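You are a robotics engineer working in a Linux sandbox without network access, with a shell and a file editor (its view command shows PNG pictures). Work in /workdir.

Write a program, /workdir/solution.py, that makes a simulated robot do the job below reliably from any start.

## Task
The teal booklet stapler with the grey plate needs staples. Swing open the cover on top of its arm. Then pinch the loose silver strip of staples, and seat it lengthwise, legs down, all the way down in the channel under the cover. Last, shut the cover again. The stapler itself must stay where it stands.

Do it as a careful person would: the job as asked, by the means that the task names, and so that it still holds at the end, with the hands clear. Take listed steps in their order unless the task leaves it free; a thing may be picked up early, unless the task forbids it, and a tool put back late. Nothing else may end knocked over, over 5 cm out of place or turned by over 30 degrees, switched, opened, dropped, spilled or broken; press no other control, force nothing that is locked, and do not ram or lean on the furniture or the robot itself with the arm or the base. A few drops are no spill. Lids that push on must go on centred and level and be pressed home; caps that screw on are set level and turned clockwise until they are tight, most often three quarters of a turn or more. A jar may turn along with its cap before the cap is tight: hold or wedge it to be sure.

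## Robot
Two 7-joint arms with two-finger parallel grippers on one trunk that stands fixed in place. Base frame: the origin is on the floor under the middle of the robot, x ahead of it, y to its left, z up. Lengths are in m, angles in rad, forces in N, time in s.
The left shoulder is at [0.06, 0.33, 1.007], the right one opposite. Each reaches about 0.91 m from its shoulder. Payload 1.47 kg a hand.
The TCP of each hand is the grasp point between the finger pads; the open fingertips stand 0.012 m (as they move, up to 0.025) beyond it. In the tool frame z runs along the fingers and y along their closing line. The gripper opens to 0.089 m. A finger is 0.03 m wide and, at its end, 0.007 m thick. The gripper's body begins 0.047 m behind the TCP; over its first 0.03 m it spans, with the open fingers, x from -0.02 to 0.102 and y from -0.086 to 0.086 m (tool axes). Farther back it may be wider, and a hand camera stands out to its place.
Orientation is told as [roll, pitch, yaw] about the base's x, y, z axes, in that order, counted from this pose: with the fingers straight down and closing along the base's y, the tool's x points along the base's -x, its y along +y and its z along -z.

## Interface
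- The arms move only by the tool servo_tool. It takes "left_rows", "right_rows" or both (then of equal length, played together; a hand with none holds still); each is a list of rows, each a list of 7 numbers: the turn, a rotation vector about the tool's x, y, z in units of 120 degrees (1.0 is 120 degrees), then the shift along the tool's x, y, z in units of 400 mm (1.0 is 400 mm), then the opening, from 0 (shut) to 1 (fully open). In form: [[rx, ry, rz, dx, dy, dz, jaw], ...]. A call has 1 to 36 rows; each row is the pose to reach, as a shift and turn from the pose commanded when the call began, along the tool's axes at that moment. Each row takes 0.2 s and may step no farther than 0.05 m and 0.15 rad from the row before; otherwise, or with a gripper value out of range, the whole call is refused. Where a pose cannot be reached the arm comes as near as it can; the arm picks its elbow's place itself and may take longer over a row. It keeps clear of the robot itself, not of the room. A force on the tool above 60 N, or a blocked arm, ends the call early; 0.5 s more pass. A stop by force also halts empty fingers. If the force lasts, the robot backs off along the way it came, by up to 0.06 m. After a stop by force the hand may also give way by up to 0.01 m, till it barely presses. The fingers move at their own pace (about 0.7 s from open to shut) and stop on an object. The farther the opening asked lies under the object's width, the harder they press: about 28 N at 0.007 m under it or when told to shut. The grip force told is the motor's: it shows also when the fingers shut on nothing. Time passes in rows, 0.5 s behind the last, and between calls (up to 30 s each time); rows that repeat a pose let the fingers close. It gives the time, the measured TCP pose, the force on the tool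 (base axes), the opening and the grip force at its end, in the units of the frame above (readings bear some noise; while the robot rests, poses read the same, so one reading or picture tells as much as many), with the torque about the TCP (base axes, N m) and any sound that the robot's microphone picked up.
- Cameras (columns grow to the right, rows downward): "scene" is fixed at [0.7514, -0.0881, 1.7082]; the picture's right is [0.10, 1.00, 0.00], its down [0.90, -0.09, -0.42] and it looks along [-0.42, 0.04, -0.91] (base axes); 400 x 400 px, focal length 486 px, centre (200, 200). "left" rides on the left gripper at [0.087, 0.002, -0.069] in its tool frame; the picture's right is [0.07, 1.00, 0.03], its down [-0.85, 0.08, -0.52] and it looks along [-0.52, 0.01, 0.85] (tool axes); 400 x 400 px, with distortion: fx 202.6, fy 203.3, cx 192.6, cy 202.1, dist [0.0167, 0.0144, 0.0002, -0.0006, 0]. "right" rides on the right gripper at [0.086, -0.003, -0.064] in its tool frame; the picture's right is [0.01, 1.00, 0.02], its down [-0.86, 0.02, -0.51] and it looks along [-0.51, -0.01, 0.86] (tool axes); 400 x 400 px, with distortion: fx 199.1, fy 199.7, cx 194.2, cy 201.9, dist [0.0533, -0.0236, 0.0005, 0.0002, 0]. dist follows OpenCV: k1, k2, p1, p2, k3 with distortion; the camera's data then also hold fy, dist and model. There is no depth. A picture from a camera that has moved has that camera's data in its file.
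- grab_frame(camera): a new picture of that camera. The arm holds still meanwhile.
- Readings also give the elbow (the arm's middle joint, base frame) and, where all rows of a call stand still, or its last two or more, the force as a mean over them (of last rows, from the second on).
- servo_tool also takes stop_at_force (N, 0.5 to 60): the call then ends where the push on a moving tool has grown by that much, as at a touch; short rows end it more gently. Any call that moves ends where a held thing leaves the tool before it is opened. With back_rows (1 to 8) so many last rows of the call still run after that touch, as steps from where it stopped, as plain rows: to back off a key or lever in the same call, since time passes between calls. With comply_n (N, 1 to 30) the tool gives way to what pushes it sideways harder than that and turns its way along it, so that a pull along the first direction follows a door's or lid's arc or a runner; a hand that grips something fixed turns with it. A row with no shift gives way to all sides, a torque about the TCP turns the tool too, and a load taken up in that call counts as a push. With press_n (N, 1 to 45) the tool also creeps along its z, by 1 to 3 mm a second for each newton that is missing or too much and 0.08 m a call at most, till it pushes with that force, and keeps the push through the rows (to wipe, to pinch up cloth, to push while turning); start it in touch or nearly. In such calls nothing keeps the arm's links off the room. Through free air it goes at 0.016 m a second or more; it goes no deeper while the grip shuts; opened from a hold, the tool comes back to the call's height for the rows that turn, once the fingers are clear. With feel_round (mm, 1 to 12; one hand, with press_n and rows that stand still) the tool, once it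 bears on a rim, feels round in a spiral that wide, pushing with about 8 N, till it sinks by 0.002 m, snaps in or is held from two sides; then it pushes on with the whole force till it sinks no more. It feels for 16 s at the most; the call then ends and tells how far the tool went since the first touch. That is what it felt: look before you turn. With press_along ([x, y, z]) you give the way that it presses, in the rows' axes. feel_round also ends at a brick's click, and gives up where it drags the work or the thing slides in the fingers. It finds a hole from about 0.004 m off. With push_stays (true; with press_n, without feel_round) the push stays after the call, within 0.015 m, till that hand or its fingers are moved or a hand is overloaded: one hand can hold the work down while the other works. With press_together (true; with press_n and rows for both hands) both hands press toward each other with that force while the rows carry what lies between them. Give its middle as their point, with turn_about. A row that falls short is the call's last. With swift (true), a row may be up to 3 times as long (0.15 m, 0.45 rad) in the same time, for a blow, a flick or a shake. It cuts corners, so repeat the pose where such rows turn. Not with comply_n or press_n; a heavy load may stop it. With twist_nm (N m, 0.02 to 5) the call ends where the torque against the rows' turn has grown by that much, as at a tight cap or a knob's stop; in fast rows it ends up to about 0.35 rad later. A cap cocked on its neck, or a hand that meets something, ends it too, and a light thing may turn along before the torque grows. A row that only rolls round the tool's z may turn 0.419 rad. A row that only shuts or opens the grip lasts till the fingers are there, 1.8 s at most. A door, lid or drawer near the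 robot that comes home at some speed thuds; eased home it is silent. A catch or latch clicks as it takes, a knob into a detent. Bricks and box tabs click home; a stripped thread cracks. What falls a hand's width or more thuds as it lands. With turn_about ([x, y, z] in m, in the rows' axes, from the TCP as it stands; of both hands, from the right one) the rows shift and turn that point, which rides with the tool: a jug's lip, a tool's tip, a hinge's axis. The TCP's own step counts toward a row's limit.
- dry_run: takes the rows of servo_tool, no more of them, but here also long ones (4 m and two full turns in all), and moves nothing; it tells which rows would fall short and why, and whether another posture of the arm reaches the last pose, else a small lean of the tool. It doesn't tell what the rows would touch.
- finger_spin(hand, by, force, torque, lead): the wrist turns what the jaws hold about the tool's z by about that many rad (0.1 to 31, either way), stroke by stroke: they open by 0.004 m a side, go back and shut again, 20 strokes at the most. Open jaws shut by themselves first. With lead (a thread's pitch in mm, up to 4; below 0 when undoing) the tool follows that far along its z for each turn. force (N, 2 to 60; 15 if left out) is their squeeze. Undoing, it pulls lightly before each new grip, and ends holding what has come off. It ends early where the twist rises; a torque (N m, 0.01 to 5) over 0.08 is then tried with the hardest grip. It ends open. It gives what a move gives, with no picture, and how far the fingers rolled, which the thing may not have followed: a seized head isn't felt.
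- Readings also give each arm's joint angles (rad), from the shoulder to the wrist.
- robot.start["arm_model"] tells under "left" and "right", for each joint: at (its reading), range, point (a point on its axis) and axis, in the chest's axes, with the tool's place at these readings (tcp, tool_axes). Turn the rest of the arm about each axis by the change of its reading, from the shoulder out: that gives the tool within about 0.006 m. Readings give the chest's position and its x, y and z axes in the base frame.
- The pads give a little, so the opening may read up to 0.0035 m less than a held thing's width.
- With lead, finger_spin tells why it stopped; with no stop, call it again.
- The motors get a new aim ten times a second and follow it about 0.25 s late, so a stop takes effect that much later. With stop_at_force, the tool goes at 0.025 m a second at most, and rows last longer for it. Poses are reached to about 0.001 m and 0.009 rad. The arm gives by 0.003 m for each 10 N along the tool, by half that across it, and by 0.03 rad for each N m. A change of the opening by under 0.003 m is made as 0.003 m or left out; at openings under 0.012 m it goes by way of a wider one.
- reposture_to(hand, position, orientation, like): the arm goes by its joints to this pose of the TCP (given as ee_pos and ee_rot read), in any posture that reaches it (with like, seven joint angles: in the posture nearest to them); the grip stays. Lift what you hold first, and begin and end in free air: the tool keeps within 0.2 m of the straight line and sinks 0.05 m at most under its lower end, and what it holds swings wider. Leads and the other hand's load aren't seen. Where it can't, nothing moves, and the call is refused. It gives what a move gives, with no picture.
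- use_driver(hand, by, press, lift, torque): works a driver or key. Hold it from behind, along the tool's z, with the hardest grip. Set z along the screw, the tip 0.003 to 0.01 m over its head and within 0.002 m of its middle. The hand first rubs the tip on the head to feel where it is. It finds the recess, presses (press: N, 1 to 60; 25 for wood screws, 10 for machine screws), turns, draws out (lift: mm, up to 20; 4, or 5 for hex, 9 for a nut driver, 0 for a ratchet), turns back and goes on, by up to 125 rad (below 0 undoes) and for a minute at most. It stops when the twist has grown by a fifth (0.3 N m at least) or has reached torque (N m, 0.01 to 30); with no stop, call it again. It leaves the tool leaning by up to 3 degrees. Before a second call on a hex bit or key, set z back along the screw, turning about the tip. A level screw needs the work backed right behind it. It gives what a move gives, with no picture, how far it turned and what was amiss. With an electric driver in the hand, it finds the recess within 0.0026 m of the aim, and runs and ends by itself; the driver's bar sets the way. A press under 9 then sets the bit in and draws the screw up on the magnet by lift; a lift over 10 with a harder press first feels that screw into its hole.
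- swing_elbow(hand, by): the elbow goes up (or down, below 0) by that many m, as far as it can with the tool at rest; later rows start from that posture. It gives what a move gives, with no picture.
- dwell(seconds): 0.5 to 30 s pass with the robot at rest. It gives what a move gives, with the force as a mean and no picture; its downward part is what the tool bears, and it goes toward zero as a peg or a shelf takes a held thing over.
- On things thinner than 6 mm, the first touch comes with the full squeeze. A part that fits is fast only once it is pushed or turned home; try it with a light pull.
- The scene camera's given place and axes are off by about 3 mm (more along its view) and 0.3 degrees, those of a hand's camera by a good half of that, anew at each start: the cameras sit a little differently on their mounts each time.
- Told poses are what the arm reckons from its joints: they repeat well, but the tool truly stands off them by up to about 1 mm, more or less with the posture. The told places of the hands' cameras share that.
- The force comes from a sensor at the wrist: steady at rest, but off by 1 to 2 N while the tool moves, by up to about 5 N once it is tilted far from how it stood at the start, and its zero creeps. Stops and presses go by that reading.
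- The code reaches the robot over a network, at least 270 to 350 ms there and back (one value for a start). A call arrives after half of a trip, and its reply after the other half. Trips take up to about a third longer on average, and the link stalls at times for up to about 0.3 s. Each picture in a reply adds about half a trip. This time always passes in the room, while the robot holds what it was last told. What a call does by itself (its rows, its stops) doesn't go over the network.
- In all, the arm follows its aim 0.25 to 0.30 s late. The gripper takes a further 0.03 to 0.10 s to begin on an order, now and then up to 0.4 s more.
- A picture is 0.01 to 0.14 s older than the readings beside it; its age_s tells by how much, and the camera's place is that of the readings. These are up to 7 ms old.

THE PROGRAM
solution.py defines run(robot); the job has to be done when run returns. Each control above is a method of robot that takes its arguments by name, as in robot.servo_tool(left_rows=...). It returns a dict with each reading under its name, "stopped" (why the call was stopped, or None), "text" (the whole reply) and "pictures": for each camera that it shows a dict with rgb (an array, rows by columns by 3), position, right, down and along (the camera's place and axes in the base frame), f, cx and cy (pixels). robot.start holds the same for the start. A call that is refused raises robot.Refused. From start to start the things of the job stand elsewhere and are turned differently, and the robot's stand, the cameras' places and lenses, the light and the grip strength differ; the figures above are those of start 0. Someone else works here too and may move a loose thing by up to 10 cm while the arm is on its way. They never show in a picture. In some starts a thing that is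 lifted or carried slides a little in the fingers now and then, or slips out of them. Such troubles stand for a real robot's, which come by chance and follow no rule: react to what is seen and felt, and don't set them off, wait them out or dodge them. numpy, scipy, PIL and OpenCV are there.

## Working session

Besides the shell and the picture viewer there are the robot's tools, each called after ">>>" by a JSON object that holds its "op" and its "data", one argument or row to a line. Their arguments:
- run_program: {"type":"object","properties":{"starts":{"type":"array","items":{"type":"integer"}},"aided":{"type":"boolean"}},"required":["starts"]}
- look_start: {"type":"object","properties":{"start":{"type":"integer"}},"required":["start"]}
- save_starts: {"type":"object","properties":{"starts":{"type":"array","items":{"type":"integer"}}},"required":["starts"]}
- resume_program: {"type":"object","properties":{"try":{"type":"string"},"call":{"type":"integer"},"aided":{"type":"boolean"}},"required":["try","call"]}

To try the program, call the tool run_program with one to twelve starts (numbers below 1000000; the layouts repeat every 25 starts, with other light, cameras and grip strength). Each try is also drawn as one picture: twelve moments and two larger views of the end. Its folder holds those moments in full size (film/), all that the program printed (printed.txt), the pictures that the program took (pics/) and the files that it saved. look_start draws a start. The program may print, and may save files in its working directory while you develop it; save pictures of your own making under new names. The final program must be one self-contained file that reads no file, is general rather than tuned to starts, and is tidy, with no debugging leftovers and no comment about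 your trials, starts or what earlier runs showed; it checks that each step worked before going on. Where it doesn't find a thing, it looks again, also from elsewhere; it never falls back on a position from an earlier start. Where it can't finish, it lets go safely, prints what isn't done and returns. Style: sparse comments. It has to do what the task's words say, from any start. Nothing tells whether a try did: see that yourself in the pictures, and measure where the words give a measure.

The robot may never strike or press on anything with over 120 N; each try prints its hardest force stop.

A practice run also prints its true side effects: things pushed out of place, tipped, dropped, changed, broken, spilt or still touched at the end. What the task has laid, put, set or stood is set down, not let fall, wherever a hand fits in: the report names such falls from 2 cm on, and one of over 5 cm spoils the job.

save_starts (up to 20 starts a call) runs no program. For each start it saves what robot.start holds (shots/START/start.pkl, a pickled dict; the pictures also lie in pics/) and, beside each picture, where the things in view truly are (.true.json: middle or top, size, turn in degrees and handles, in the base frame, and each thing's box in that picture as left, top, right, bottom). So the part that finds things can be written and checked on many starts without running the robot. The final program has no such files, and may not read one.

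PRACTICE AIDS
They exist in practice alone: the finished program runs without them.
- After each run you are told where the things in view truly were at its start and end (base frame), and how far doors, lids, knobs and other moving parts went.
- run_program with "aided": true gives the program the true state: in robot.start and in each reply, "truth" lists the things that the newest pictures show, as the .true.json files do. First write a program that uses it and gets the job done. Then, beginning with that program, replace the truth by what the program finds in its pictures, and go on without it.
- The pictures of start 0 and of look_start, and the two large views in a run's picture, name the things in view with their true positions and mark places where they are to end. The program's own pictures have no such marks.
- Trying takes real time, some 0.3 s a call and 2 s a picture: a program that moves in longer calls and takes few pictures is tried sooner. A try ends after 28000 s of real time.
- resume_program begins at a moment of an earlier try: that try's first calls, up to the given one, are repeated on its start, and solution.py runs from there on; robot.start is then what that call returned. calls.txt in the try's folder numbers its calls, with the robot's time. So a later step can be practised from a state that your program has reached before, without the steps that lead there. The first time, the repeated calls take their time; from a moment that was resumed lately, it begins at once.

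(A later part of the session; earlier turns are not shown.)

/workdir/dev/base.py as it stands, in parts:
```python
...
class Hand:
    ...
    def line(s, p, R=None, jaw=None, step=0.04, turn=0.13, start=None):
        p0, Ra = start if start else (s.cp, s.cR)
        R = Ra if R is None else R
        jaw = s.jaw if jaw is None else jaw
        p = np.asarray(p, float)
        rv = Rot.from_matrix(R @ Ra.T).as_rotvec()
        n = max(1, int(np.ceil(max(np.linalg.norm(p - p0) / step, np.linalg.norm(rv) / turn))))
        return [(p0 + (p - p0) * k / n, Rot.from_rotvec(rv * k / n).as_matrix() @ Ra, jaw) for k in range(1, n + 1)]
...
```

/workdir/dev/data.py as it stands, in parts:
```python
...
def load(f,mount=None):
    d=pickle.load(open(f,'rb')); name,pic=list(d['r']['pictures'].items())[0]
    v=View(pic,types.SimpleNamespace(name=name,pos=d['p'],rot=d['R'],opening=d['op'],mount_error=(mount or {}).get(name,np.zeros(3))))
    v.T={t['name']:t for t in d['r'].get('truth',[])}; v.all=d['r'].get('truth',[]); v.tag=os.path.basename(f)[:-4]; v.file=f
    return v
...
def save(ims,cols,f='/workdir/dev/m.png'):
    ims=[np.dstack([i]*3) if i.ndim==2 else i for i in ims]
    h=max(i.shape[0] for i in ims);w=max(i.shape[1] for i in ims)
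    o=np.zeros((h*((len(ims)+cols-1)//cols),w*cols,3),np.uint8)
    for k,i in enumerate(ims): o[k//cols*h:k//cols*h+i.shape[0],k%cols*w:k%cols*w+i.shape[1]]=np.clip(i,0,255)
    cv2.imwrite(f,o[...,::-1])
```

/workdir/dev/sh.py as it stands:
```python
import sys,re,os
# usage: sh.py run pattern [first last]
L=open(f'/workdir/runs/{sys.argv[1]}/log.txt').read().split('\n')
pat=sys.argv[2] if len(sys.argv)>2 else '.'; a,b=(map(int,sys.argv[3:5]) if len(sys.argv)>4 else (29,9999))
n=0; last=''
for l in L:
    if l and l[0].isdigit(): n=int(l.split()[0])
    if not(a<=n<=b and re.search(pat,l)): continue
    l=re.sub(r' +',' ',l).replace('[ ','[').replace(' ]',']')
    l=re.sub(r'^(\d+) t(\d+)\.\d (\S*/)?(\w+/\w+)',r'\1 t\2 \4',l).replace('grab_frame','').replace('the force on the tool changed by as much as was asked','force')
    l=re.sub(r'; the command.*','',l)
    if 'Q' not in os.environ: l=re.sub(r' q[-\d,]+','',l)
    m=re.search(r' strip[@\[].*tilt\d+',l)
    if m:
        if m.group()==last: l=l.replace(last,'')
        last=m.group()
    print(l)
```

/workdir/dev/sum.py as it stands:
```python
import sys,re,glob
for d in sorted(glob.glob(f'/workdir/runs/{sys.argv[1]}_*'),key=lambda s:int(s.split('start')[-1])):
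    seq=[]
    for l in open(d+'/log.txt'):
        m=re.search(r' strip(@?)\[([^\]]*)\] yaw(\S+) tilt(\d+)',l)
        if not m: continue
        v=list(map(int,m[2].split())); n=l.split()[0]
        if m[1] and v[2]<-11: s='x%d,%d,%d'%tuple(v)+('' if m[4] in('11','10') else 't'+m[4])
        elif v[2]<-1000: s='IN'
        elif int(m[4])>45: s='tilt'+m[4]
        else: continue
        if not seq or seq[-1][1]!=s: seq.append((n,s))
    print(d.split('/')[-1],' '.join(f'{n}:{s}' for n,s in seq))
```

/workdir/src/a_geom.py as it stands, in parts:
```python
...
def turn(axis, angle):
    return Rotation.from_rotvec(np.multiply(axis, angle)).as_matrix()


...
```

>>> {"op": "run_program", "data": {
  "starts": [4,6,8,9,18,19,21,12,17,13,15,22],
  "aided": true
}}

```text
start 4: the program ran to its end; ended at 214 s after 108 calls; force stops 0; side effects: none; picture: runs/092_start4/film.png
truly, at the start (base frame, m): stapler cover middle [0.579, -0.121, 0.873], turned to -0.0 degrees (shut 0.0, open 100.0); strip of staples middle [0.656, 0.19, 0.812], turned -148.0 degrees; stapler magazine top [0.588, -0.121, 0.857], turned 88.0 degrees; stapler arm middle [0.588, -0.121, 0.856], turned to -0.0 degrees (shut 0.0, open 11.0); bottle of craft paint middle [0.582, 0.064, 0.86], turned 105.0 degrees; booklet stapler middle [0.619, -0.122, 0.84], turned 88.0 degrees
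truly, at the end (base frame, m): stapler cover middle [0.579, -0.12, 0.873], turned to -0.0 degrees (shut 0.0, open 100.0); strip of staples middle [81.304, 13.445, -99.988], turned 178.0 degrees; stapler magazine top [0.589, -0.12, 0.857], turned 88.0 degrees; book middle [0.631, 0.397, 0.92], turned 124.0 degrees
truly, parts that move: stapler cover turns from 0 (shut) to 100 (open) degrees: -0 at the start, -0 to 97.1 on the way, -0 at the end; stapler arm turns from 0 (shut) to 11 (open) degrees: -0 at the start, -0 to 0.6 on the way, -0 at the end; embosser lever turns from 0 (shut) to 20 (open) degrees: -0 at the start, -0 to -0 on the way, -0 at the end; postal scale tare button slides from 0 (shut) to 2 (open) mm: -0 at the start, -0 to -0 on the way, -0 at the end; tag punch lever turns from 0 (shut) to 22 (open) degrees: -0 at the start, -0 to -0 on the way, -0 at the end
The stapler is loaded and shut.

start 6: the program ran to its end; ended at 170 s after 92 calls; force stops 0; side effects: none; picture: runs/092_start6/film.png
truly, at the start (base frame, m): stapler cover middle [0.551, -0.179, 0.856], turned to -0.0 degrees (shut 0.0, open 100.0); strip of staples middle [0.502, 0.11, 0.794], turned -130.0 degrees; stapler magazine top [0.56, -0.182, 0.839], turned 72.0 degrees; stapler arm middle [0.56, -0.182, 0.838], turned to -0.0 degrees (shut 0.0, open 11.0)
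truly, at the end (base frame, m): stapler cover middle [0.455, -0.147, 0.914], turned to 95.8 degrees (shut 0.0, open 100.0); strip of staples middle [0.573, -0.186, 0.844], turned 162.0 degrees; stapler magazine top [0.56, -0.182, 0.839], turned 71.0 degrees; stapler arm middle [0.56, -0.182, 0.838], turned to -0.0 degrees (shut 0.0, open 11.0); booklet stapler middle [0.59, -0.192, 0.822], turned 71.0 degrees; pencil middle [0.837, -0.092, 0.795], turned -6.0 degrees
truly, parts that move: stapler cover turns from 0 (shut) to 100 (open) degrees: -0 at the start, -0 to 95.8 on the way, 95.8 at the end; stapler arm turns from 0 (shut) to 11 (open) degrees: -0 at the start, -0 to -0 on the way, -0 at the end; embosser lever turns from 0 (shut) to 20 (open) degrees: -0 at the start, -0 to -0 on the way, -0 at the end; postal scale tare button slides from 0 (shut) to 2 (open) mm: -0 at the start, -0 to -0 on the way, -0 at the end; tag punch lever turns from 0 (shut) to 22 (open) degrees: -0 at the start, -0 to -0 on the way, -0 at the end
Could not shut the cover: a pose was out of reach.
The left hand stopped on its way back: a pose was out of reach.
Could not shut the cover: a pose was out of reach.
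The left hand stopped on its way back: a pose was out of reach.
Could not shut the cover: a pose was out of reach.
The left hand stopped on its way back: a pose was out of reach.
Not done: shut the cover.

start 8: the program ran to its end; ended at 210 s after 104 calls; force stops 0; side effects: none; picture: runs/092_start8/film.png
truly, at the start (base frame, m): stapler cover middle [0.572, -0.095, 0.878], turned to 11.0 degrees (shut 0.0, open 100.0); strip of staples middle [0.603, 0.076, 0.803], turned 66.0 degrees; stapler magazine top [0.586, -0.091, 0.847], turned 105.0 degrees; book middle [0.528, -0.359, 0.909], turned 126.0 degrees; stapler arm middle [0.586, -0.091, 0.847], turned to -0.0 degrees (shut 0.0, open 11.0); pot of basil middle [0.538, 0.32, 0.925], turned -57.0 degrees
truly, at the end (base frame, m): stapler cover middle [0.576, -0.094, 0.864], turned to -0.0 degrees (shut 0.0, open 100.0); strip of staples middle [80.628, 16.667, -99.997], turned 15.0 degrees; stapler magazine top [0.586, -0.091, 0.847], turned 105.0 degrees; book middle [0.526, -0.361, 0.909], turned 125.0 degrees; pot of basil middle [0.538, 0.32, 0.925], turned -57.0 degrees
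truly, parts that move: stapler cover turns from 0 (shut) to 100 (open) degrees: 11 at the start, -0 to 98.3 on the way, -0 at the end; stapler arm turns from 0 (shut) to 11 (open) degrees: -0 at the start, -0 to 5.6 on the way, -0 at the end; embosser lever turns from 0 (shut) to 20 (open) degrees: -0 at the start, -0 to -0 on the way, -0 at the end; postal scale tare button slides from 0 (shut) to 2 (open) mm: -0 at the start, -0 to -0 on the way, -0 at the end; tag punch lever turns from 0 (shut) to 22 (open) degrees: -0 at the start, -0 to -0 on the way, -0 at the end; bag sealer time dial turns from -90 (shut) to 90 (open) degrees: -90 at the start, -90 to -90 on the way, -90 at the end
The stapler is loaded and shut.

start 9: the program ran to its end; ended at 552 s after 301 calls; force stops 0; side effects: none; picture: runs/092_start9/film.png
truly, at the start (base frame, m): stapler cover middle [0.575, 0.037, 0.868], turned to -0.0 degrees (shut 0.0, open 100.0); strip of staples middle [0.664, 0.309, 0.807], turned -22.0 degrees; stapler magazine top [0.585, 0.035, 0.851], turned 83.0 degrees; bottle of hardener middle [0.525, 0.199, 0.883], turned -50.0 degrees; stapler arm middle [0.585, 0.035, 0.851], turned to -0.0 degrees (shut 0.0, open 11.0)
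truly, at the end (base frame, m): stapler cover middle [0.575, 0.038, 0.868], turned to -0.0 degrees (shut 0.0, open 100.0); stapler magazine top [0.585, 0.037, 0.851], turned 83.0 degrees; bottle of hardener middle [0.525, 0.199, 0.883], turned -50.0 degrees
truly, parts that move: stapler cover turns from 0 (shut) to 100 (open) degrees: -0 at the start, -0 to 93.2 on the way, -0 at the end; stapler arm turns from 0 (shut) to 11 (open) degrees: -0 at the start, -0 to 2.9 on the way, -0 at the end; embosser lever turns from 0 (shut) to 20 (open) degrees: -0 at the start, -0 to -0 on the way, -0 at the end; postal scale tare button slides from 0 (shut) to 2 (open) mm: -0 at the start, -0 to -0 on the way, -0 at the end; tag punch lever turns from 0 (shut) to 22 (open) degrees: -0 at the start, -0 to -0 on the way, -0 at the end
Could not seat the strip: stopped in row 6 (left hand): the held thing left the tool; the commanded pose is now the measured one.
Could not seat the strip: the strip was not found.
Could not seat the strip: stopped in row 7 (right hand): the held thing left the tool; the commanded pose is now the measured one.
Could not seat the strip: the strip could not be got at.
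The stapler is loaded and shut.

start 18: the program ran to its end; ended at 206 s after 103 calls; force stops 0; side effects: none; picture: runs/092_start18/film.png
truly, at the start (base frame, m): stapler cover middle [0.573, -0.08, 0.887], turned to 12.2 degrees (shut 0.0, open 100.0); strip of staples middle [0.704, 0.177, 0.81], turned 16.0 degrees; stapler magazine top [0.588, -0.082, 0.854], turned 82.0 degrees; stapler arm middle [0.588, -0.082, 0.854], turned to -0.0 degrees (shut 0.0, open 11.0); bottle of leather dye middle [0.587, 0.108, 0.886], turned 78.0 degrees
truly, at the end (base frame, m): stapler cover middle [0.578, -0.081, 0.871], turned to -0.0 degrees (shut 0.0, open 100.0); strip of staples middle [80.974, 15.266, -99.99], turned -8.0 degrees; stapler magazine top [0.588, -0.082, 0.854], turned 82.0 degrees
truly, parts that move: stapler cover turns from 0 (shut) to 100 (open) degrees: 12.2 at the start, -0 to 97.2 on the way, -0 at the end; stapler arm turns from 0 (shut) to 11 (open) degrees: -0 at the start, -0 to 5.4 on the way, -0 at the end; embosser lever turns from 0 (shut) to 20 (open) degrees: -0 at the start, -0 to -0 on the way, -0 at the end; postal scale tare button slides from 0 (shut) to 2 (open) mm: -0 at the start, -0 to -0 on the way, -0 at the end; tag punch lever turns from 0 (shut) to 22 (open) degrees: -0 at the start, -0 to -0 on the way, -0 at the end
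The stapler is loaded and shut.

start 19: the program ran to its end; ended at 728 s after 306 calls; force stops 0; side effects: none; picture: runs/092_start19/film.png
truly, at the start (base frame, m): stapler cover middle [0.586, -0.134, 0.882], turned to 14.5 degrees (shut 0.0, open 100.0); strip of staples middle [0.535, 0.078, 0.802], turned 105.0 degrees; stapler magazine top [0.602, -0.138, 0.846], turned 74.0 degrees; book middle [0.559, -0.395, 0.912], turned -129.0 degrees
truly, at the end (base frame, m): 
truly, parts that move: stapler cover turns from 0 (shut) to 100 (open) degrees: 14.5 at the start, 13.9 to 99.5 on the way, 99.5 at the end; stapler arm turns from 0 (shut) to 11 (open) degrees: -0 at the start, -0 to -0 on the way, -0 at the end; embosser lever turns from 0 (shut) to 20 (open) degrees: -0 at the start, -0 to -0 on the way, -0 at the end; postal scale tare button slides from 0 (shut) to 2 (open) mm: -0 at the start, -0 to -0 on the way, -0 at the end; tag punch lever turns from 0 (shut) to 22 (open) degrees: -0 at the start, -0 to -0 on the way, -0 at the end; bag sealer time dial turns from -90 (shut) to 90 (open) degrees: -90 at the start, -90 to -90 on the way, -90 at the end; bag sealer arm turns from 0 (shut) to 20 (open) degrees: -0 at the start, -0 to -0 on the way, -0 at the end
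Could not seat the strip: stopped in row 20 (left hand): the held thing left the tool; the commanded pose is now the measured one.
Could not seat the strip: stopped in row 28 (left hand): the held thing left the tool; the commanded pose is now the measured one.
Could not seat the strip: stopped in row 4 (right hand): the arm was blocked; the commanded pose is now the measured one.
Could not seat the strip: stopped in row 5 (left hand): the held thing left the tool; the commanded pose is now the measured one.
Could not seat the strip: the stapler is not as it was last seen.
Could not seat the strip: the stapler is not as it was last seen.
Could not seat the strip: stopped in row 11 (left hand): the held thing left the tool; the commanded pose is now the measured one.
The left hand stopped on its way back: it found no way there; nothing moved.
Not done: seat the strip, shut the cover.

start 21: the program ran to its end; ended at 206 s after 102 calls; force stops 0; side effects: none; picture: runs/092_start21/film.png
truly, at the start (base frame, m): stapler cover middle [0.537, -0.201, 0.876], turned to 8.4 degrees (shut 0.0, open 100.0); strip of staples middle [0.706, 0.11, 0.804], turned 176.0 degrees; stapler magazine top [0.55, -0.2, 0.849], turned 97.0 degrees; stapler arm middle [0.55, -0.2, 0.848], turned to -0.0 degrees (shut 0.0, open 11.0); bottle of craft paint middle [0.481, -0.416, 0.85], turned -106.0 degrees; booklet stapler middle [0.581, -0.196, 0.832], turned 97.0 degrees
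truly, at the end (base frame, m): stapler cover middle [0.537, -0.202, 0.865], turned to -0.0 degrees (shut 0.0, open 100.0); stapler magazine top [0.547, -0.201, 0.849], turned 97.0 degrees; bottle of craft paint middle [0.481, -0.416, 0.85], turned -106.0 degrees; mug middle [0.59, 0.302, 0.849], turned 0.0 degrees; stapler arm middle [0.547, -0.201, 0.848], turned to -0.0 degrees (shut 0.0, open 11.0)
truly, parts that move: stapler cover turns from 0 (shut) to 100 (open) degrees: 8.4 at the start, -0 to 96.4 on the way, -0 at the end; stapler arm turns from 0 (shut) to 11 (open) degrees: -0 at the start, -0 to 5.6 on the way, -0 at the end; embosser lever turns from 0 (shut) to 20 (open) degrees: -0 at the start, -0 to -0 on the way, -0 at the end; postal scale tare button slides from 0 (shut) to 2 (open) mm: -0 at the start, -0 to -0 on the way, -0 at the end; tag punch lever turns from 0 (shut) to 22 (open) degrees: -0 at the start, -0 to -0 on the way, -0 at the end; sharpener shavings drawer slides from 0 (shut) to 70 (open) mm: 0 at the start, 0 to 0 on the way, 0 at the end
The stapler is loaded and shut.

start 12: the program ran to its end; ended at 243 s after 117 calls; force stops 0; side effects: none; picture: runs/092_start12/film.png
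truly, at the start (base frame, m): stapler cover middle [0.519, -0.014, 0.88], turned to 11.3 degrees (shut 0.0, open 100.0); strip of staples middle [0.728, -0.127, 0.804], turned -99.0 degrees; stapler magazine top [0.533, -0.019, 0.848], turned 69.0 degrees; stapler arm middle [0.533, -0.019, 0.848], turned to -0.0 degrees (shut 0.0, open 11.0)
truly, at the end (base frame, m): stapler cover middle [0.524, -0.015, 0.865], turned to -0.0 degrees (shut 0.0, open 100.0); stapler magazine top [0.533, -0.019, 0.848], turned 69.0 degrees
truly, parts that move: stapler cover turns from 0 (shut) to 100 (open) degrees: 11.3 at the start, -0 to 97.7 on the way, -0 at the end; stapler arm turns from 0 (shut) to 11 (open) degrees: -0 at the start, -0 to 11 on the way, -0 at the end; embosser lever turns from 0 (shut) to 20 (open) degrees: -0 at the start, -0 to -0 on the way, -0 at the end; tag punch lever turns from 0 (shut) to 22 (open) degrees: -0 at the start, -0 to -0 on the way, -0 at the end; postal scale tare button slides from 0 (shut) to 2 (open) mm: -0 at the start, -0 to -0 on the way, -0 at the end
The stapler is loaded and shut.

start 17: the program ran to its end; ended at 244 s after 137 calls; force stops 0; side effects: dogcan a8 tipped; dogcan a8 on the floor; dogcan a8 was pushed out of place; picture: runs/092_start17/film.png
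truly, at the start (base frame, m): stapler cover middle [0.572, -0.078, 0.856], turned to -0.0 degrees (shut 0.0, open 100.0); strip of staples middle [0.774, -0.047, 0.795], turned 103.0 degrees; stapler magazine top [0.582, -0.079, 0.84], turned 89.0 degrees; cream cleanser flip lid middle [0.556, 0.211, 1.003], turned to -0.0 degrees (shut 0.0, open 150.0); cream cleanser middle [0.556, 0.211, 0.895], turned -93.0 degrees; stapler arm middle [0.582, -0.079, 0.839], turned to -0.0 degrees (shut 0.0, open 11.0)
truly, at the end (base frame, m): stapler cover middle [0.567, -0.076, 0.86], turned to 2.5 degrees (shut 0.0, open 100.0); strip of staples middle [0.774, -0.047, 0.795], turned 103.0 degrees; stapler magazine top [0.578, -0.077, 0.84], turned 87.0 degrees; cream cleanser flip lid middle [0.556, 0.211, 1.003], turned to -0.0 degrees (shut 0.0, open 150.0); cream cleanser middle [0.556, 0.211, 0.895], turned -93.0 degrees
truly, parts that move: stapler cover turns from 0 (shut) to 100 (open) degrees: -0 at the start, -0 to 2.5 on the way, 2.5 at the end; cream cleanser flip lid turns from 0 (shut) to 150 (open) degrees: -0 at the start, -0 to -0 on the way, -0 at the end; stapler arm turns from 0 (shut) to 11 (open) degrees: -0 at the start, -0 to -0 on the way, -0 at the end; postal scale tare button slides from 0 (shut) to 2 (open) mm: -0 at the start, -0 to -0 on the way, -0 at the end; tag punch lever turns from 0 (shut) to 22 (open) degrees: -0 at the start, -0 to -0 on the way, -0 at the end; embosser lever turns from 0 (shut) to 20 (open) degrees: -0 at the start, -0 to -0 on the way, -0 at the end
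Could not open the cover: stopped in row 13 (left hand): the arm was blocked (forearm on something outside); the commanded pose is now the measured one.
Could not open the cover: stopped in row 8 (left hand): the arm was blocked (forearm on something outside); the commanded pose is now the measured one.
Could not open the cover: the plate was not felt.
Not done: open the cover, seat the strip, shut the cover.

start 13: the program ran to its end; ended at 185 s after 94 calls; force stops 0; side effects: none; picture: runs/092_start13/film.png
truly, at the start (base frame, m): stapler cover middle [0.528, 0.032, 0.884], turned to 15.4 degrees (shut 0.0, open 100.0); strip of staples middle [0.606, 0.326, 0.803], turned -89.0 degrees; stapler magazine top [0.545, 0.033, 0.847], turned 92.0 degrees; stapler arm middle [0.545, 0.033, 0.847], turned to -0.0 degrees (shut 0.0, open 11.0); bottle of craft paint middle [0.483, 0.249, 0.848], turned 151.0 degrees; booklet stapler middle [0.576, 0.034, 0.831], turned 92.0 degrees; book middle [0.477, 0.514, 0.901], turned 100.0 degrees
truly, at the end (base frame, m): stapler cover middle [0.535, 0.033, 0.864], turned to -0.0 degrees (shut 0.0, open 100.0); stapler magazine top [0.545, 0.034, 0.847], turned 92.0 degrees; book middle [0.477, 0.514, 0.901], turned 100.0 degrees; bottle of craft paint middle [0.483, 0.249, 0.848], turned 151.0 degrees
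truly, parts that move: stapler cover turns from 0 (shut) to 100 (open) degrees: 15.4 at the start, -0 to 96.8 on the way, -0 at the end; stapler arm turns from 0 (shut) to 11 (open) degrees: -0 at the start, -0 to -0 on the way, -0 at the end; embosser lever turns from 0 (shut) to 20 (open) degrees: -0 at the start, -0 to -0 on the way, -0 at the end; postal scale tare button slides from 0 (shut) to 2 (open) mm: -0 at the start, -0 to -0 on the way, -0 at the end; tag punch lever turns from 0 (shut) to 22 (open) degrees: -0 at the start, -0 to -0 on the way, -0 at the end
The stapler is loaded and shut.

start 15: the program ran to its end; ended at 196 s after 98 calls; force stops 0; side effects: none; picture: runs/092_start15/film.png
truly, at the start (base frame, m): stapler cover middle [0.526, -0.033, 0.867], turned to -0.0 degrees (shut 0.0, open 100.0); strip of staples middle [0.488, 0.298, 0.806], turned 23.0 degrees; stapler magazine top [0.535, -0.033, 0.85], turned 89.0 degrees; can of dog food middle [0.54, 0.196, 0.857], turned 58.0 degrees
truly, at the end (base frame, m): stapler cover middle [0.527, -0.032, 0.867], turned to -0.0 degrees (shut 0.0, open 100.0); strip of staples middle [0.481, -0.034, 0.842], turned -3.0 degrees; stapler magazine top [0.536, -0.032, 0.85], turned 90.0 degrees; can of dog food middle [0.54, 0.196, 0.857], turned 58.0 degrees
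truly, parts that move: stapler cover turns from 0 (shut) to 100 (open) degrees: -0 at the start, -0 to 97.9 on the way, -0 at the end; stapler arm turns from 0 (shut) to 11 (open) degrees: -0 at the start, -0 to -0 on the way, -0 at the end; embosser lever turns from 0 (shut) to 20 (open) degrees: -0 at the start, -0 to -0 on the way, -0 at the end; tag punch lever turns from 0 (shut) to 22 (open) degrees: -0 at the start, -0 to -0 on the way, -0 at the end; postal scale tare button slides from 0 (shut) to 2 (open) mm: -0 at the start, -0 to -0 on the way, -0 at the end
The stapler is loaded and shut.

start 22: the program ran to its end; ended at 204 s after 106 calls; force stops 0; side effects: none; picture: runs/092_start22/film.png
truly, at the start (base frame, m): stapler cover middle [0.529, -0.059, 0.864], turned to -0.0 degrees (shut 0.0, open 100.0); strip of staples middle [0.552, 0.173, 0.803], turned -141.0 degrees; stapler magazine top [0.539, -0.061, 0.848], turned 78.0 degrees; stapler arm middle [0.539, -0.061, 0.847], turned to -0.0 degrees (shut 0.0, open 11.0); box of crackers middle [0.537, -0.351, 0.91], turned 57.0 degrees; booklet stapler middle [0.569, -0.068, 0.831], turned 78.0 degrees
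truly, at the end (base frame, m): stapler cover middle [0.529, -0.056, 0.864], turned to -0.0 degrees (shut 0.0, open 100.0); strip of staples middle [81.894, 8.935, -99.997], turned 167.0 degrees; stapler magazine top [0.538, -0.058, 0.848], turned 77.0 degrees; box of crackers middle [0.537, -0.351, 0.91], turned 57.0 degrees; book middle [0.637, 0.415, 0.911], turned -8.0 degrees
truly, parts that move: stapler cover turns from 0 (shut) to 100 (open) degrees: -0 at the start, -0 to 95.6 on the way, -0 at the end; stapler arm turns from 0 (shut) to 11 (open) degrees: -0 at the start, -0 to -0 on the way, -0 at the end; tag punch lever turns from 0 (shut) to 22 (open) degrees: -0 at the start, -0 to -0 on the way, -0 at the end; embosser lever turns from 0 (shut) to 20 (open) degrees: -0 at the start, -0 to -0 on the way, -0 at the end; postal scale tare button slides from 0 (shut) to 2 (open) mm: -0 at the start, -0 to -0 on the way, -0 at the end
The stapler is loaded and shut.
```

```bash
cd /workdir && python dev/sum.py 092; Q=1 python dev/sh.py 092_start6 'travel|grasp|unwind|repost' 55 90 | cut -c1-420
```

```text
092_start4 82:x99,2,-14 93:IN
092_start6 76:x99,0,-13 77:x99,0,-14
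092_start8 74:x97,1,-14 75:x97,1,-15 84:IN
092_start9 72:tilt83 73:tilt90 125:tilt180 153:tilt123 155:tilt180 180:tilt103 182:tilt180 199:tilt113 251:tilt180 254:tilt103 275:x98,1,-14t12 276:x98,1,-14 284:IN
092_start12 84:x97,-2,-14 85:x91,-1,-15 86:x90,-2,-14 87:x34,-1,-15 88:x30,-2,-14 102:x29,-2,-15 103:x29,-1,-15t9 104:x28,-1,-16t8 105:x28,-1,-17t6 106:x28,-1,-18t4 107:x26,-2,-18t3 108:x26,-2,-19t1 109:x26,-2,-19t0 110:x29,-2,-14
092_start13 72:x98,2,-14 73:x92,2,-15 75:x89,2,-14 76:x29,3,-15
092_start15 73:x98,2,-13 74:x92,2,-14 75:x93,2,-14 76:x89,2,-13 77:x29,-2,-14
092_start17 
092_start18 73:x99,1,-14 74:x98,1,-14 84:IN
092_start19 75:tilt167 79:tilt180 132:tilt103 134:tilt180 151:tilt103 153:tilt90 215:tilt167
092_start21 75:x98,0,-14 83:x98,-1,-14 84:IN
092_start22 81:x98,2,-14 92:IN
55 t107 park/travel dry_run cov96 strip[502 110 794] yaw-130 tilt0
56 t113 park/travel r14 p[359.9 -419.7 1169.1] f[0. -0.9 0.4] op0.0000 q11,-44,-17,122,-11,85,-3 cov96
57 t113 hover/travel dry_run cov96
58 t119 hover/travel l23 p[499.1 111.3 879.6] f[0.5 -0.4 0.4] op0.0886 q125,-28,-91,152,41,-26,-61 cov96
60 t119 hover/travel dry_run cov96
61 t123 hover/travel l4 p[500. 110.2 835.9] f[0.1 -0.2 0.1] op0.0716 q135,-39,-104,152,33,-33,-64 cov96
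 grasp left merit 2.04 heading -41 lean 45 chan 1.00
70 t138 lay_in/travel dry_run cov96 strip[502 110 814] yaw-130 tilt0
71 t143 lay_in/travel l16 p[564.9 -178.1 894.5] f[0.3 -0.3 0.3] op0.0518 q175,-59,-120,86,-10,34,-78 cov96 strip@[99 2 12] yaw162 tilt11
81 t159 park/travel dry_run cov96 strip@[99 0 -14] yaw162 tilt11 ## left hand would fall short: row 9, 10 (row 9: joint 1 at its end (1 is at the shoulder); short by 0.021 m and 0.0 rad; another posture of the arm reaches the last pose)
82 t162 park/travel l7 p[561.8 -176.1 1122.4] f[-0.1 -0.9 0.1] op0.0641 q176,-62,-90,62,-36,66,-56 cov96 ## left hand out of reach, approached as far as the arm can: row 6 (row 6: joint 1 at its end (1 is at the shoulder); short by 0.01 m and 0.0 rad)
83 t162 park/travel dry_run cov96 ## left hand would fall short: row 1, 2 (row 1: joint 1 at its end (1 is at the shoulder); short by 0.021 m and 0.0 rad; another posture of the arm reaches the last pose)
84 t164 park/travel l2 p[561.1 -175.6 1124.4] f[0.1 -0.5 0.2] op0.0641 q176,-62,-90,62,-36,66,-56 cov96 ## left hand out of reach, approached as far as the arm can: row 1 (row 1: joint 1 at its end (1 is at the shoulder); short by 0.021 m and 0.0 rad)
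85 t164 park/travel dry_run cov96 ## left hand would fall short: row 1, 2 (row 1: joint 1 at its end (1 is at the shoulder); short by 0.02 m and 0.0 rad; another posture of the arm reaches the last pose)
86 t165 park/travel l2 p[561.5 -175.4 1127.3] f[0.3 -0.4 0.2] op0.0641 q175,-61,-90,62,-36,66,-56 cov96 ## left hand out of reach, approached as far as the arm can: row 1 (row 1: joint 1 at its end (1 is at the shoulder); short by 0.02 m and 0.0 rad)
87 t165 park/travel dry_run cov96 ## left hand would fall short: row 1, 2 (row 1: joint 1 at its end (1 is at the shoulder); short by 0.019 m and 0.0 rad; another posture of the arm reaches the last pose)
88 t167 park/travel l2 p[561.7 -174.5 1130.3] f[0.4 -0.5 0.1] op0.0641 q176,-61,-90,62,-36,66,-56 cov96 ## left hand out of reach, approached as far as the arm can: row 1 (row 1: joint 1 at its end (1 is at the shoulder); short by 0.019 m and 0.0 rad)
89 t167 park/travel dry_run cov96 ## left hand would fall short: row 1, 2 (row 1: joint 1 at its end (1 is at the shoulder); short by 0.017 m and 0.0 rad; another posture of the arm reaches the last pose)
90 t168 park/travel l1 p[560.8 -174.2 1132.1] f[0.3 -0.5 0.2] op0.0641 q175,-60,-92,62,-33,66,-56 cov96 ## left hand out of reach, approached as far as the arm can: row 1 (row 1: joint 1 at its end (1 is at the shoulder); short by 0.037 m and 0.0 rad)
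```

```bash
cd /workdir && Q=1 python dev/sh.py 092_start17 . 29 140 | grep -v 'survey' | cut -c1-260
```

```text
29 t32 park/travel dry_run cov-0 strip[774 -47 795] yaw103 tilt0
30 t46 park/travel r11 p[359.6 -420.3 1170.6] f[0.1 -0.2 0.1] op0.0888 q15,-44,-19,122,-13,86,-2 cov-0
31 t50 open_cover/hold_plate l13 p[676.2 -38.5 929.5] f[0.7 -0.4 0.3] op0.0000 q5,47,29,69,12,55,32 cov-0
32 t50 open_cover/hold_plate  cov-0
 fit [493.4 -77.4 839. -1. -0.6] d [-3.1 -0.8 0.6 0. 0.] ag 0.69 err [-1.6 -0.4 -1. 0. -0.6]
33 t52 open_cover/hold_plate l5 p[675.9 -40.5 849.9] f[0.2 -0.7 0.6] op0.0000 q5,52,29,74,12,46,27 cov-0 ## the left forearm leant on something, up to 15 N
34 t56 hold_plate/touch l13 p[685.4 -44. 852.2] f[0.4 -0.3 0.1] op0.0000 q5,52,28,73,12,44,26 cov-0 ## the left forearm leant on something, up to 63 N ## hardest press of base, trunk or arm so far: 63 N ## stops so far: 1 ## stopped in row 13 (left hand): the 
35 t57.8 withdraw l3 p[683.5 -20.4 883.8] f[-0.1 -0.7 -0.6] op0.0000 q2,47,29,76,13,47,25 cov-0 ## the left forearm leant on something, up to 5 N ## hardest press of base, trunk or arm so far: 63 N ## stops so far: 1
36 t57 park/travel dry_run cov-0
37 t65 park/travel l29 p[359.9 420.9 1169.] f[-0.4 -0.6 0.2] op0.0000 q-25,-40,2,122,7,84,-23 cov-0 ## hardest press of base, trunk or arm so far: 63 N ## stops so far: 1
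 fit [496.4 -77.1 839.1 -1.1 -0.6] d [1.1 -7.5 -4.9 2.9 -0.6] ag 0.83 err [1.4 -0.1 -0.9 -0. -0.6]
 afar [('1.02', [774.0, -46.0, 791.0], 104), ('0.72', [794.0, 30.0, 791.0], 148), ('0.65', [858.0, 10.0, 791.0], 144), ('0.48', [834.0, -136.0, 791.0], 28)]
66 t97 park/travel dry_run cov-0
67 t110 park/travel r10 p[359.9 -420.5 1170.] f[0. 0.3 0.1] op0.0888 q10,-43,-17,122,-10,85,-5 cov-0 ## hardest press of base, trunk or arm so far: 63 N ## stops so far: 1
68 t114 pry_catch/hold_plate l13 p[675.3 -37.8 928.6] f[-0.1 -0.2 0.2] op0.0000 q-9,56,55,69,-15,56,45 cov-0 ## hardest press of base, trunk or arm so far: 63 N ## stops so far: 1
69 t114 pry_catch/hold_plate  cov-0
 fit [494.8 -77.8 839.8 -1. -0.6] d [-1.7 -0.7 0.7 0.1 0.] ag 0.69 err [-0.2 -0.8 -0.2 0.1 -0.6]
70 t116 pry_catch/hold_plate l5 p[679.6 -38.6 855.9] f[0.4 -0.4 0.2] op0.0000 q-8,61,51,73,-16,47,42 cov-0 ## the left forearm leant on something, up to 32 N ## hardest press of base, trunk or arm so far: 63 N ## stops so far: 1
71 t119 hold_plate/touch l13 p[686.3 -38.5 857.4] f[0.9 -0.7 0.5] op0.0000 q-8,61,51,73,-16,45,41 cov-0 ## the left forearm leant on something, up to 63 N ## hardest press of base, trunk or arm so far: 63 N ## stops so far: 2 ## stopped in row 8 (left hand): t
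72 t120.7 withdraw l3 p[683.1 -17.1 889.7] f[0.3 -0.5 0.3] op0.0000 q-12,56,53,76,-14,48,41 cov-0 ## the left forearm leant on something, up to 5 N ## hardest press of base, trunk or arm so far: 63 N ## stops so far: 2
73 t120 park/travel dry_run cov-0
74 t128 park/travel l29 p[360. 419. 1169.1] f[-0.3 0.1 0.3] op0.0000 q-59,-45,21,121,24,91,-40 cov-0 ## hardest press of base, trunk or arm so far: 63 N ## stops so far: 2
 fit [496.5 -77. 838.3 -1.1 -0.4] d [1.1 -7.5 -5.7 2.9 -0.4] ag 0.80 err [1.5 -0. -1.7 -0. -0.4]
 afar [('1.04', [774.0, -46.0, 790.0], 104), ('0.69', [798.0, 30.0, 790.0], 144), ('0.66', [858.0, 10.0, 790.0], 144), ('0.50', [836.0, -134.0, 790.0], 28)]
103 t158 park/travel dry_run cov-0
104 t171 park/travel r13 p[360.6 -420.2 1169.5] f[0. -0.3 0.1] op0.0888 q-7,-41,-8,122,-1,83,-14 cov-0 ## hardest press of base, trunk or arm so far: 63 N ## stops so far: 2
105 t175 pry_catch/hold_plate l13 p[674.6 -38.7 927.6] f[1.2 0.5 0.8] op0.0000 q-129,-56,124,65,78,81,10 cov-0 ## hardest press of base, trunk or arm so far: 63 N ## stops so far: 2
106 t175 pry_catch/hold_plate  cov-0
 fit [493.9 -77.3 839.1 -1. -0.4] d [-2.6 -0.3 0.8 0.1 0.] ag 0.75 err [-1.1 -0.3 -0.9 0.1 -0.4]
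107 t178 pry_catch/hold_plate l5 p[671.4 -40.4 840.2] f[0.3 -0.1 0.7] op0.0000 q-127,-62,126,70,83,75,3 cov-0 ## hardest press of base, trunk or arm so far: 63 N ## stops so far: 2
108 t181 hold_plate/touch l13 p[671.8 -40.5 829.2] f[0.4 -0.3 1.8] op0.0000 q-127,-63,127,70,83,74,3 cov-0 ## hardest press of base, trunk or arm so far: 63 N ## stops so far: 2 ## stopped in row 9 (left hand): force
109 t183 hold_plate/push l6 p[671.1 -40. 828.6] f[2.2 -1.4 6.1] op0.0000 q-127,-62,127,71,84,74,2 cov-0 ## hardest press of base, trunk or arm so far: 63 N ## stops so far: 2
110 t185 hold_plate/push l7 p[670.8 -39.8 828.1] f[2. -2.3 16.9] op0.0000 q-127,-62,127,72,85,73,1 cov-0 ## hardest press of base, trunk or arm so far: 63 N ## stops so far: 2
111 t187 hold_plate/push l8 p[670.2 -39.3 827.2] f[0.7 -1.2 30.3] op0.0000 q-126,-62,127,73,86,72,-1 cov-0 ## hardest press of base, trunk or arm so far: 63 N ## stops so far: 2
112 t187 pry_catch/travel dry_run cov-0
113 t195 pry_catch/travel r30 p[652.9 -158.1 904.7] f[-1.1 -0.2 38.9] op0.0000 q30,37,-40,99,85,81,-142 cov-0 ## hardest press of base, trunk or arm so far: 63 N ## stops so far: 2
114 t195 open_cover/pry_catch  cov-0
 fit [494.4 -75.7 839.4 -1. -0.5] d [0.5 1.7 0.3 0. -0.1] ag 0.80 err [-0.6 1.3 -0.6 0.1 -0.5]
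115 t198 pry_catch/settle r6 p[651.3 -110.5 856.] f[0. -0.6 1.] op0.0000 q30,43,-35,99,93,81,-145 cov-0 ## hardest press of base, trunk or arm so far: 63 N ## stops so far: 2
116 t199 pry_catch/settle r1 p[649.8 -111.1 853.] f[-0.1 -0.6 0.4] op0.0000 q30,43,-35,99,94,81,-145 cov-0 ## hardest press of base, trunk or arm so far: 63 N ## stops so far: 2
117 t201 pry_catch/touch r13 p[649.6 -111.9 856.5] f[0.5 -0.6 0.5] op0.0000 q30,43,-35,99,93,81,-145 cov0 ## heard: thud ## hardest press of base, trunk or arm so far: 63 N ## stops so far: 2 ## stopped in row 7 (right hand): force
118 t203 pull_catch/push r4 p[650.5 -111.6 856.9] f[0.1 -2. -4.4] op0.0000 q30,43,-35,99,93,80,-145 cov0 ## hardest press of base, trunk or arm so far: 63 N ## stops so far: 2
119 t205 pull_catch/push r4 p[650.5 -111.5 857.3] f[0.6 -1.8 -6.6] op0.0000 q30,43,-35,99,93,80,-145 cov0 ## hardest press of base, trunk or arm so far: 63 N ## stops so far: 2
120 t206 pull_catch/push r4 p[650.9 -111.7 858.3] f[1.4 -0.6 -4.7] op0.0000 q30,43,-35,99,93,81,-145 cov0 ## hardest press of base, trunk or arm so far: 63 N ## stops so far: 2
121 t208 pull_catch/push r5 p[652.4 -110.8 865.4] f[2.1 0.6 1.5] op0.0000 q30,42,-35,99,93,81,-144 cov2 ## hardest press of base, trunk or arm so far: 63 N ## stops so far: 2
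122 t210 open_cover/pry_catch r4 p[646.1 -155.6 888.2] f[0.4 -0.4 0.5] op0.0000 q27,39,-37,100,89,84,-144 cov2 ## hardest press of base, trunk or arm so far: 63 N ## stops so far: 2
123 t210 open_cover/pry_catch  cov2
124 t210 park/travel dry_run cov2
125 t218 park/travel r30 p[360.6 -420.4 1166.1] f[-0.1 -0.5 0.1] op0.0000 q-5,-41,-9,123,-3,83,-13 cov2 ## hardest press of base, trunk or arm so far: 63 N ## stops so far: 2
126 t220 release_plate/relax l6 p[675.2 -41.2 852.6] f[0.4 -0.1 0.9] op0.0000 q-126,-61,125,71,85,74,1 cov2 ## hardest press of base, trunk or arm so far: 63 N ## stops so far: 2
127 t222 pry_catch/release_plate l9 p[581.8 39.9 1109.1] f[0.7 -0.6 0.5] op0.0000 q-107,-30,104,84,63,89,10 cov2 ## hardest press of base, trunk or arm so far: 63 N ## stops so far: 2
128 t222 open_cover/pry_catch  cov2
 fit [490.8 -72.6 839.8 -2.5 2.7] d [-3.5 3.1 0.4 -1.5 -0.3] ag 0.81 err [-0.2 0.4 -0.2 0. 0.2]
129 t225 open_cover/hold_plate l6 p[671.7 -40. 953.7] f[0.6 -0.3 0.1] op0.0000 q-127,-55,120,66,80,83,8 cov2 ## hardest press of base, trunk or arm so far: 63 N ## stops so far: 2
130 t225 open_cover/hold_plate  cov2
 fit [490.6 -72.6 839.9 -2.7 2.7] d [-0.3 -0. 0.1 -0.2 0.] ag 0.84 err [-0.4 0.4 -0.1 -0.2 0.2]
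131 t228 open_cover/hold_plate l5 p[675.1 -42.4 867.7] f[1. 0. 0.8] op0.0000 q-127,-61,123,69,85,77,1 cov2 ## hardest press of base, trunk or arm so far: 63 N ## stops so far: 2
132 t231 hold_plate/touch l13 p[675.3 -43.1 842.] f[0.5 -0.1 0.6] op0.0000 q-127,-62,126,70,85,74,0 cov2 ## hardest press of base, trunk or arm so far: 63 N ## stops so far: 2
133 t233 withdraw/relax r1 p[361.9 -421.3 1162.5] f[0. -0.7 0.3] op0.0000 q-5,-41,-9,124,-3,82,-13 cov2 ## hardest press of base, trunk or arm so far: 63 N ## stops so far: 2
134 t235 withdraw/relax l6 p[679.2 -45.7 867.7] f[0.4 -0.1 0.2] op0.0000 q-128,-61,125,67,83,76,3 cov2 ## hardest press of base, trunk or arm so far: 63 N ## stops so far: 2
135 t236.7 withdraw l3 p[677.6 -21.8 900.2] f[0.6 -0.1 0.4] op0.0000 q-128,-57,123,70,81,79,2 cov2 ## hardest press of base, trunk or arm so far: 63 N ## stops so far: 2
136 t236 park/travel dry_run cov2
137 t243 park/travel l28 p[353.3 424.9 1173.6] f[0. 0.1 0.3] op0.0000 q-66,-47,21,121,29,93,-46 cov2 ## hardest press of base, trunk or arm so far: 63 N ## stops so far: 2
```

View /workdir/runs/092_start17/film.png

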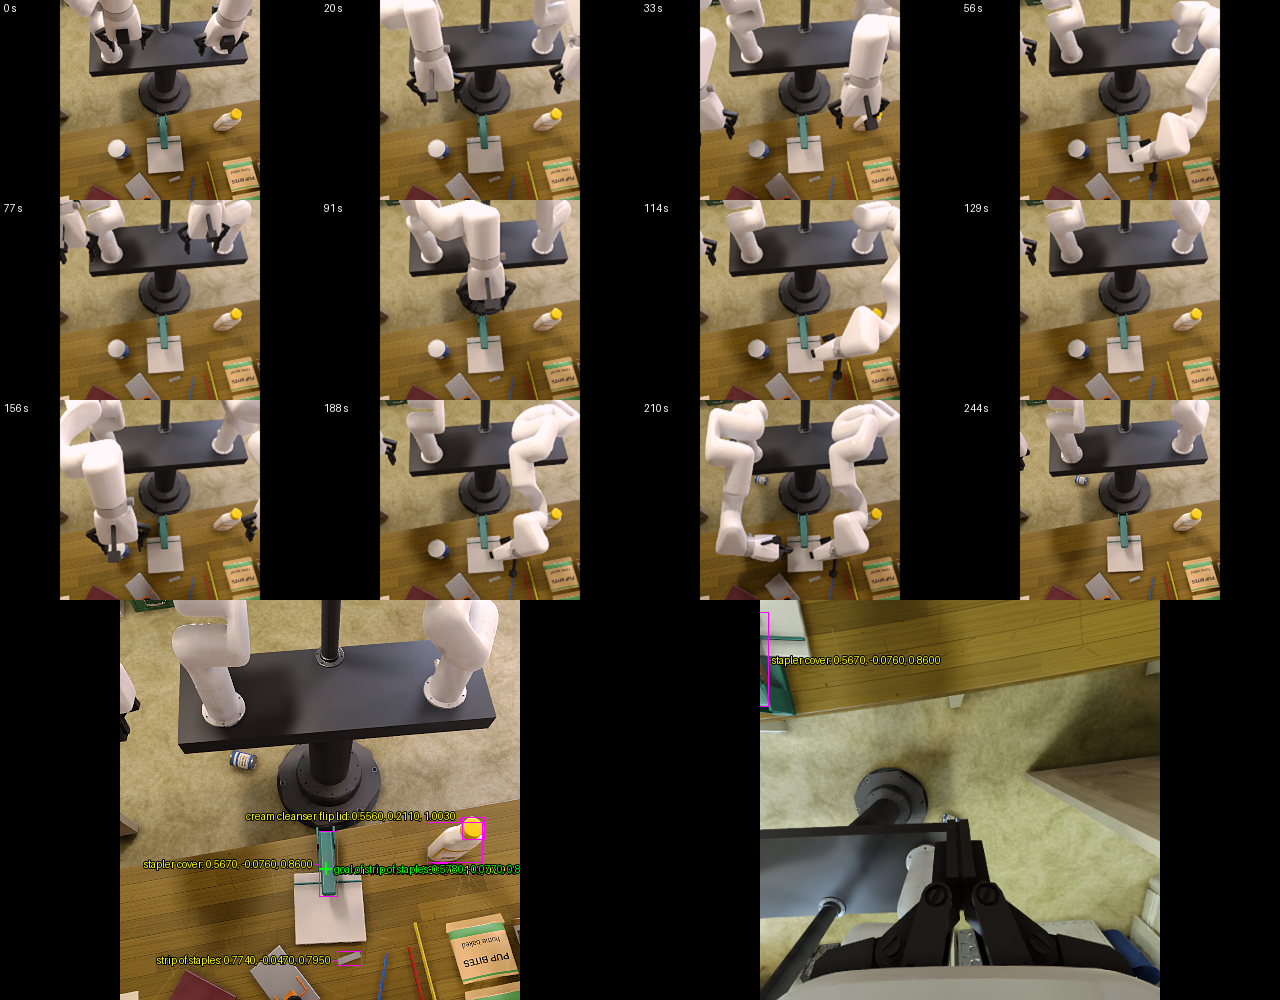

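```bash
cd /workdir && ls runs/092_start17/film runs/092_start17/pics | head -40; cat dev/data.py; python - <<'EOF'
import pickle,glob
f=sorted(glob.glob('/workdir/shots/*/start.pkl'))[0]
s=pickle.load(open(f,'rb'))
import json
for h in ('left','right'):
    print(h, s['arm_model'][h])
EOF
```

```text
runs/092_start17/film:
00_0s.png
01_20s.png
02_33s.png
03_56s.png
04_77s.png
05_91s.png
06_114s.png
07_129s.png
08_156s.png
09_188s.png
10_210s.png
11_244s.png

runs/092_start17/pics:
000_left.json
000_left.png
000_right.json
000_right.png
000_scene.json
000_scene.png
004_left.json
004_left.png
005_right.json
005_right.png
007_left.json
007_left.png
008_right.json
008_right.png
011_left.json
011_left.png
012_right.json
012_right.png
014_left.json
014_left.png
015_right.json
015_right.png
018_left.json
018_left.png
019_right.json
import pickle,glob,os,sys,time,types
import numpy as np
np.set_printoptions(suppress=True,precision=4,linewidth=200)
for f in sorted(glob.glob('/workdir/src/[a-d]_*.py')): exec(compile(open(f).read(),f,'exec'))
def load(f,mount=None):
    d=pickle.load(open(f,'rb')); name,pic=list(d['r']['pictures'].items())[0]
    v=View(pic,types.SimpleNamespace(name=name,pos=d['p'],rot=d['R'],opening=d['op'],mount_error=(mount or {}).get(name,np.zeros(3))))
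    v.T={t['name']:t for t in d['r'].get('truth',[])}; v.all=d['r'].get('truth',[]); v.tag=os.path.basename(f)[:-4]; v.file=f
    return v
def true_pose(T):
    c=T['stapler cover']; piv=np.array(c['pivot']); a=np.radians(c['now'])
    pts=[np.array(T[k][f]).reshape(-1)[:2]-piv[:2] for k,f in (('stapler arm','handles'),('booklet stapler','centre'),('stapler magazine','top'),('stapler arm','centre')) if k in T]
    if a<0.6: pts.append(np.array(c['handles'][0][:2])-piv[:2])
    if not pts: return None
    d=sum(p*np.linalg.norm(p) for p in pts)
    return np.array([*piv,np.arctan2(d[1],d[0]),a])
def save(ims,cols,f='/workdir/dev/m.png'):
    ims=[np.dstack([i]*3) if i.ndim==2 else i for i in ims]
    h=max(i.shape[0] for i in ims);w=max(i.shape[1] for i in ims)
    o=np.zeros((h*((len(ims)+cols-1)//cols),w*cols,3),np.uint8)
    for k,i in enumerate(ims): o[k//cols*h:k//cols*h+i.shape[0],k%cols*w:k%cols*w+i.shape[1]]=np.clip(i,0,255)
    cv2.imwrite(f,o[...,::-1])
left {'at': [0.72292, -0.2693, -0.08796, 1.80554, -0.02374, 1.60535, -2.50437], 'range': [[-3.05433, 3.05433], [-2.02458, 2.05949], [-3.05433, 3.05433], [-0.05236, 3.15905], [-3.05433, 3.05433], [-1.65806, 3.10669], [-3.05433, 3.05433]], 'point': [[0.06, 0.33, 0.0], [0.06, 0.33, 0.0], [0.0015, 0.3816, 0.2824], [0.0424, 0.3517, 0.2964], [0.3165, 0.151, 0.3853], [0.3165, 0.151, 0.3853], [0.3775, 0.1059, 0.2882]], 'axis': [[0.0, 0.0, -1.0], [0.6616, 0.7498, 0.0], [0.1995, -0.1761, -0.9639], [0.5955, 0.803, -0.0234], [-0.8032, 0.5947, -0.0335], [0.595, 0.8037, 0.0002], [0.0007, -0.0008, 1.0]], 'slides': [False, False, False, False, False, False, False], 'tcp': [0.3774, 0.106, 0.1384], 'tool_axes': [[-1.0, 0.0001, 0.0007], [0.0001, 1.0, 0.0008], [-0.0007, 0.0008, -1.0]]}
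right {'at': [1.09834, -0.63338, -0.41626, 2.02353, -0.24173, 1.70588, -2.41903], 'range': [[-3.05433, 3.05433], [-2.02458, 2.05949], [-3.05433, 3.05433], [-0.05236, 3.15905], [-3.05433, 3.05433], [-1.65806, 3.10669], [-3.05433, 3.05433]], 'point': [[0.06, -0.33, 0.0], [0.06, -0.33, 0.0], [-0.0189, -0.4844, 0.2362], [0.0176, -0.4596, 0.2646], [0.277, -0.2559, 0.3851], [0.277, -0.2559, 0.3851], [0.3338, -0.2055, 0.2881]], 'axis': [[0.0, 0.0, 1.0], [-0.8904, 0.4552, 0.0], [-0.2694, -0.527, 0.8061], [-0.666, 0.7065, 0.2393], [0.7434, 0.6553, 0.1342], [-0.6615, 0.75, 0.0021], [-0.0017, 0.0013, -1.0]], 'slides': [False, False, False, False, False, False, False], 'tcp': [0.3336, -0.2053, 0.1383], 'tool_axes': [[-1.0, -0.0002, 0.0017], [-0.0002, 1.0, 0.0013], [-0.0017, 0.0013, -1.0]]}
```

```bash
cd /workdir/dev && cat > fk.py <<'EOF'
from data import *
import json
S=pickle.load(open(sorted(glob.glob('/workdir/shots/*/start.pkl'))[0],'rb'))
def fk(name,q):
    m=S['arm_model'][name]; R,t=np.eye(3),np.array([0,0,1.007]); P=[];A=[]
    for at,p,a,v in zip(m['at'],m['point'],m['axis'],q):
        P.append(R@p+t); A.append(R@a)
        r=turn(np.array(a),v-at); t=t+R@(p-r@p); R=R@r
    return np.array(P),np.array(A),R@m['tcp']+t,R@np.array(m['tool_axes']).T
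if __name__=='__main__':
    d='/workdir/runs/092_start17'; c=json.load(open(d+'/pics/000_scene.json'))
    def pr(p):
        l=(p-np.array(c['position']))@np.array([c['right'],c['down'],c['along']]).T
        return tuple(np.int32(2.2*(l[:2]/l[2]*c['f']+[c['cx'],c['cy']]))),2.2*c['f']/l[2]
    ims=[]
    for f,qs in (('03_56s',dict(left=(5,52,28,73,12,44,26))),('10_210s',dict(left=(-126,-62,127,73,86,72,-1),right=(27,39,-37,100,89,84,-144)))):
        im=cv2.resize(cv2.imread(f'{d}/film/{f}.png')[...,::-1],None,fx=2.2,fy=2.2,interpolation=cv2.INTER_CUBIC).copy()
        for n,q in qs.items():
            P,A,p,R=fk(n,np.radians(q)); print(n,P[3],P[4],A[4],A[5],p)
            pts=[*P,p]
            for a,b in zip(pts,pts[1:]): cv2.line(im,pr(a)[0],pr(b)[0],(255,0,0),1)
            for s in (0.05,0.1): cv2.circle(im,pr(P[5]+s*A[5])[0],3,(0,160,0),-1); cv2.circle(im,pr(P[5]-s*A[5])[0],3,(0,0,255),-1)
            k=np.sign(A[4]@(P[3]-P[4]))
            for s in (0.05,0.1,0.15,0.2,0.25,0.3): cv2.circle(im,pr(P[5]+k*s*A[4])[0],3,(255,0,255),-1)
        ims.append(im)
    save(ims,2)
EOF
python fk.py
```

```text
left [0.3163 0.2828 1.1509] [0.6057 0.1138 1.046 ] [-0.7082  0.5126  0.4854] [ 0.2312  0.8181 -0.5265] [ 0.6909 -0.0347  0.8527]
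left [0.2548 0.1333 1.1166] [0.5928 0.0823 1.0364] [-0.9284 -0.0216  0.3708] [-0.2397  0.7976 -0.5535] [ 0.6707 -0.0418  0.8238]
right [ 0.2677 -0.2597  1.2083] [ 0.5669 -0.3442  1.0451] [ 0.7163 -0.3003 -0.6299] [0.6966 0.2532 0.6714] [ 0.6496 -0.1562  0.8885]
```

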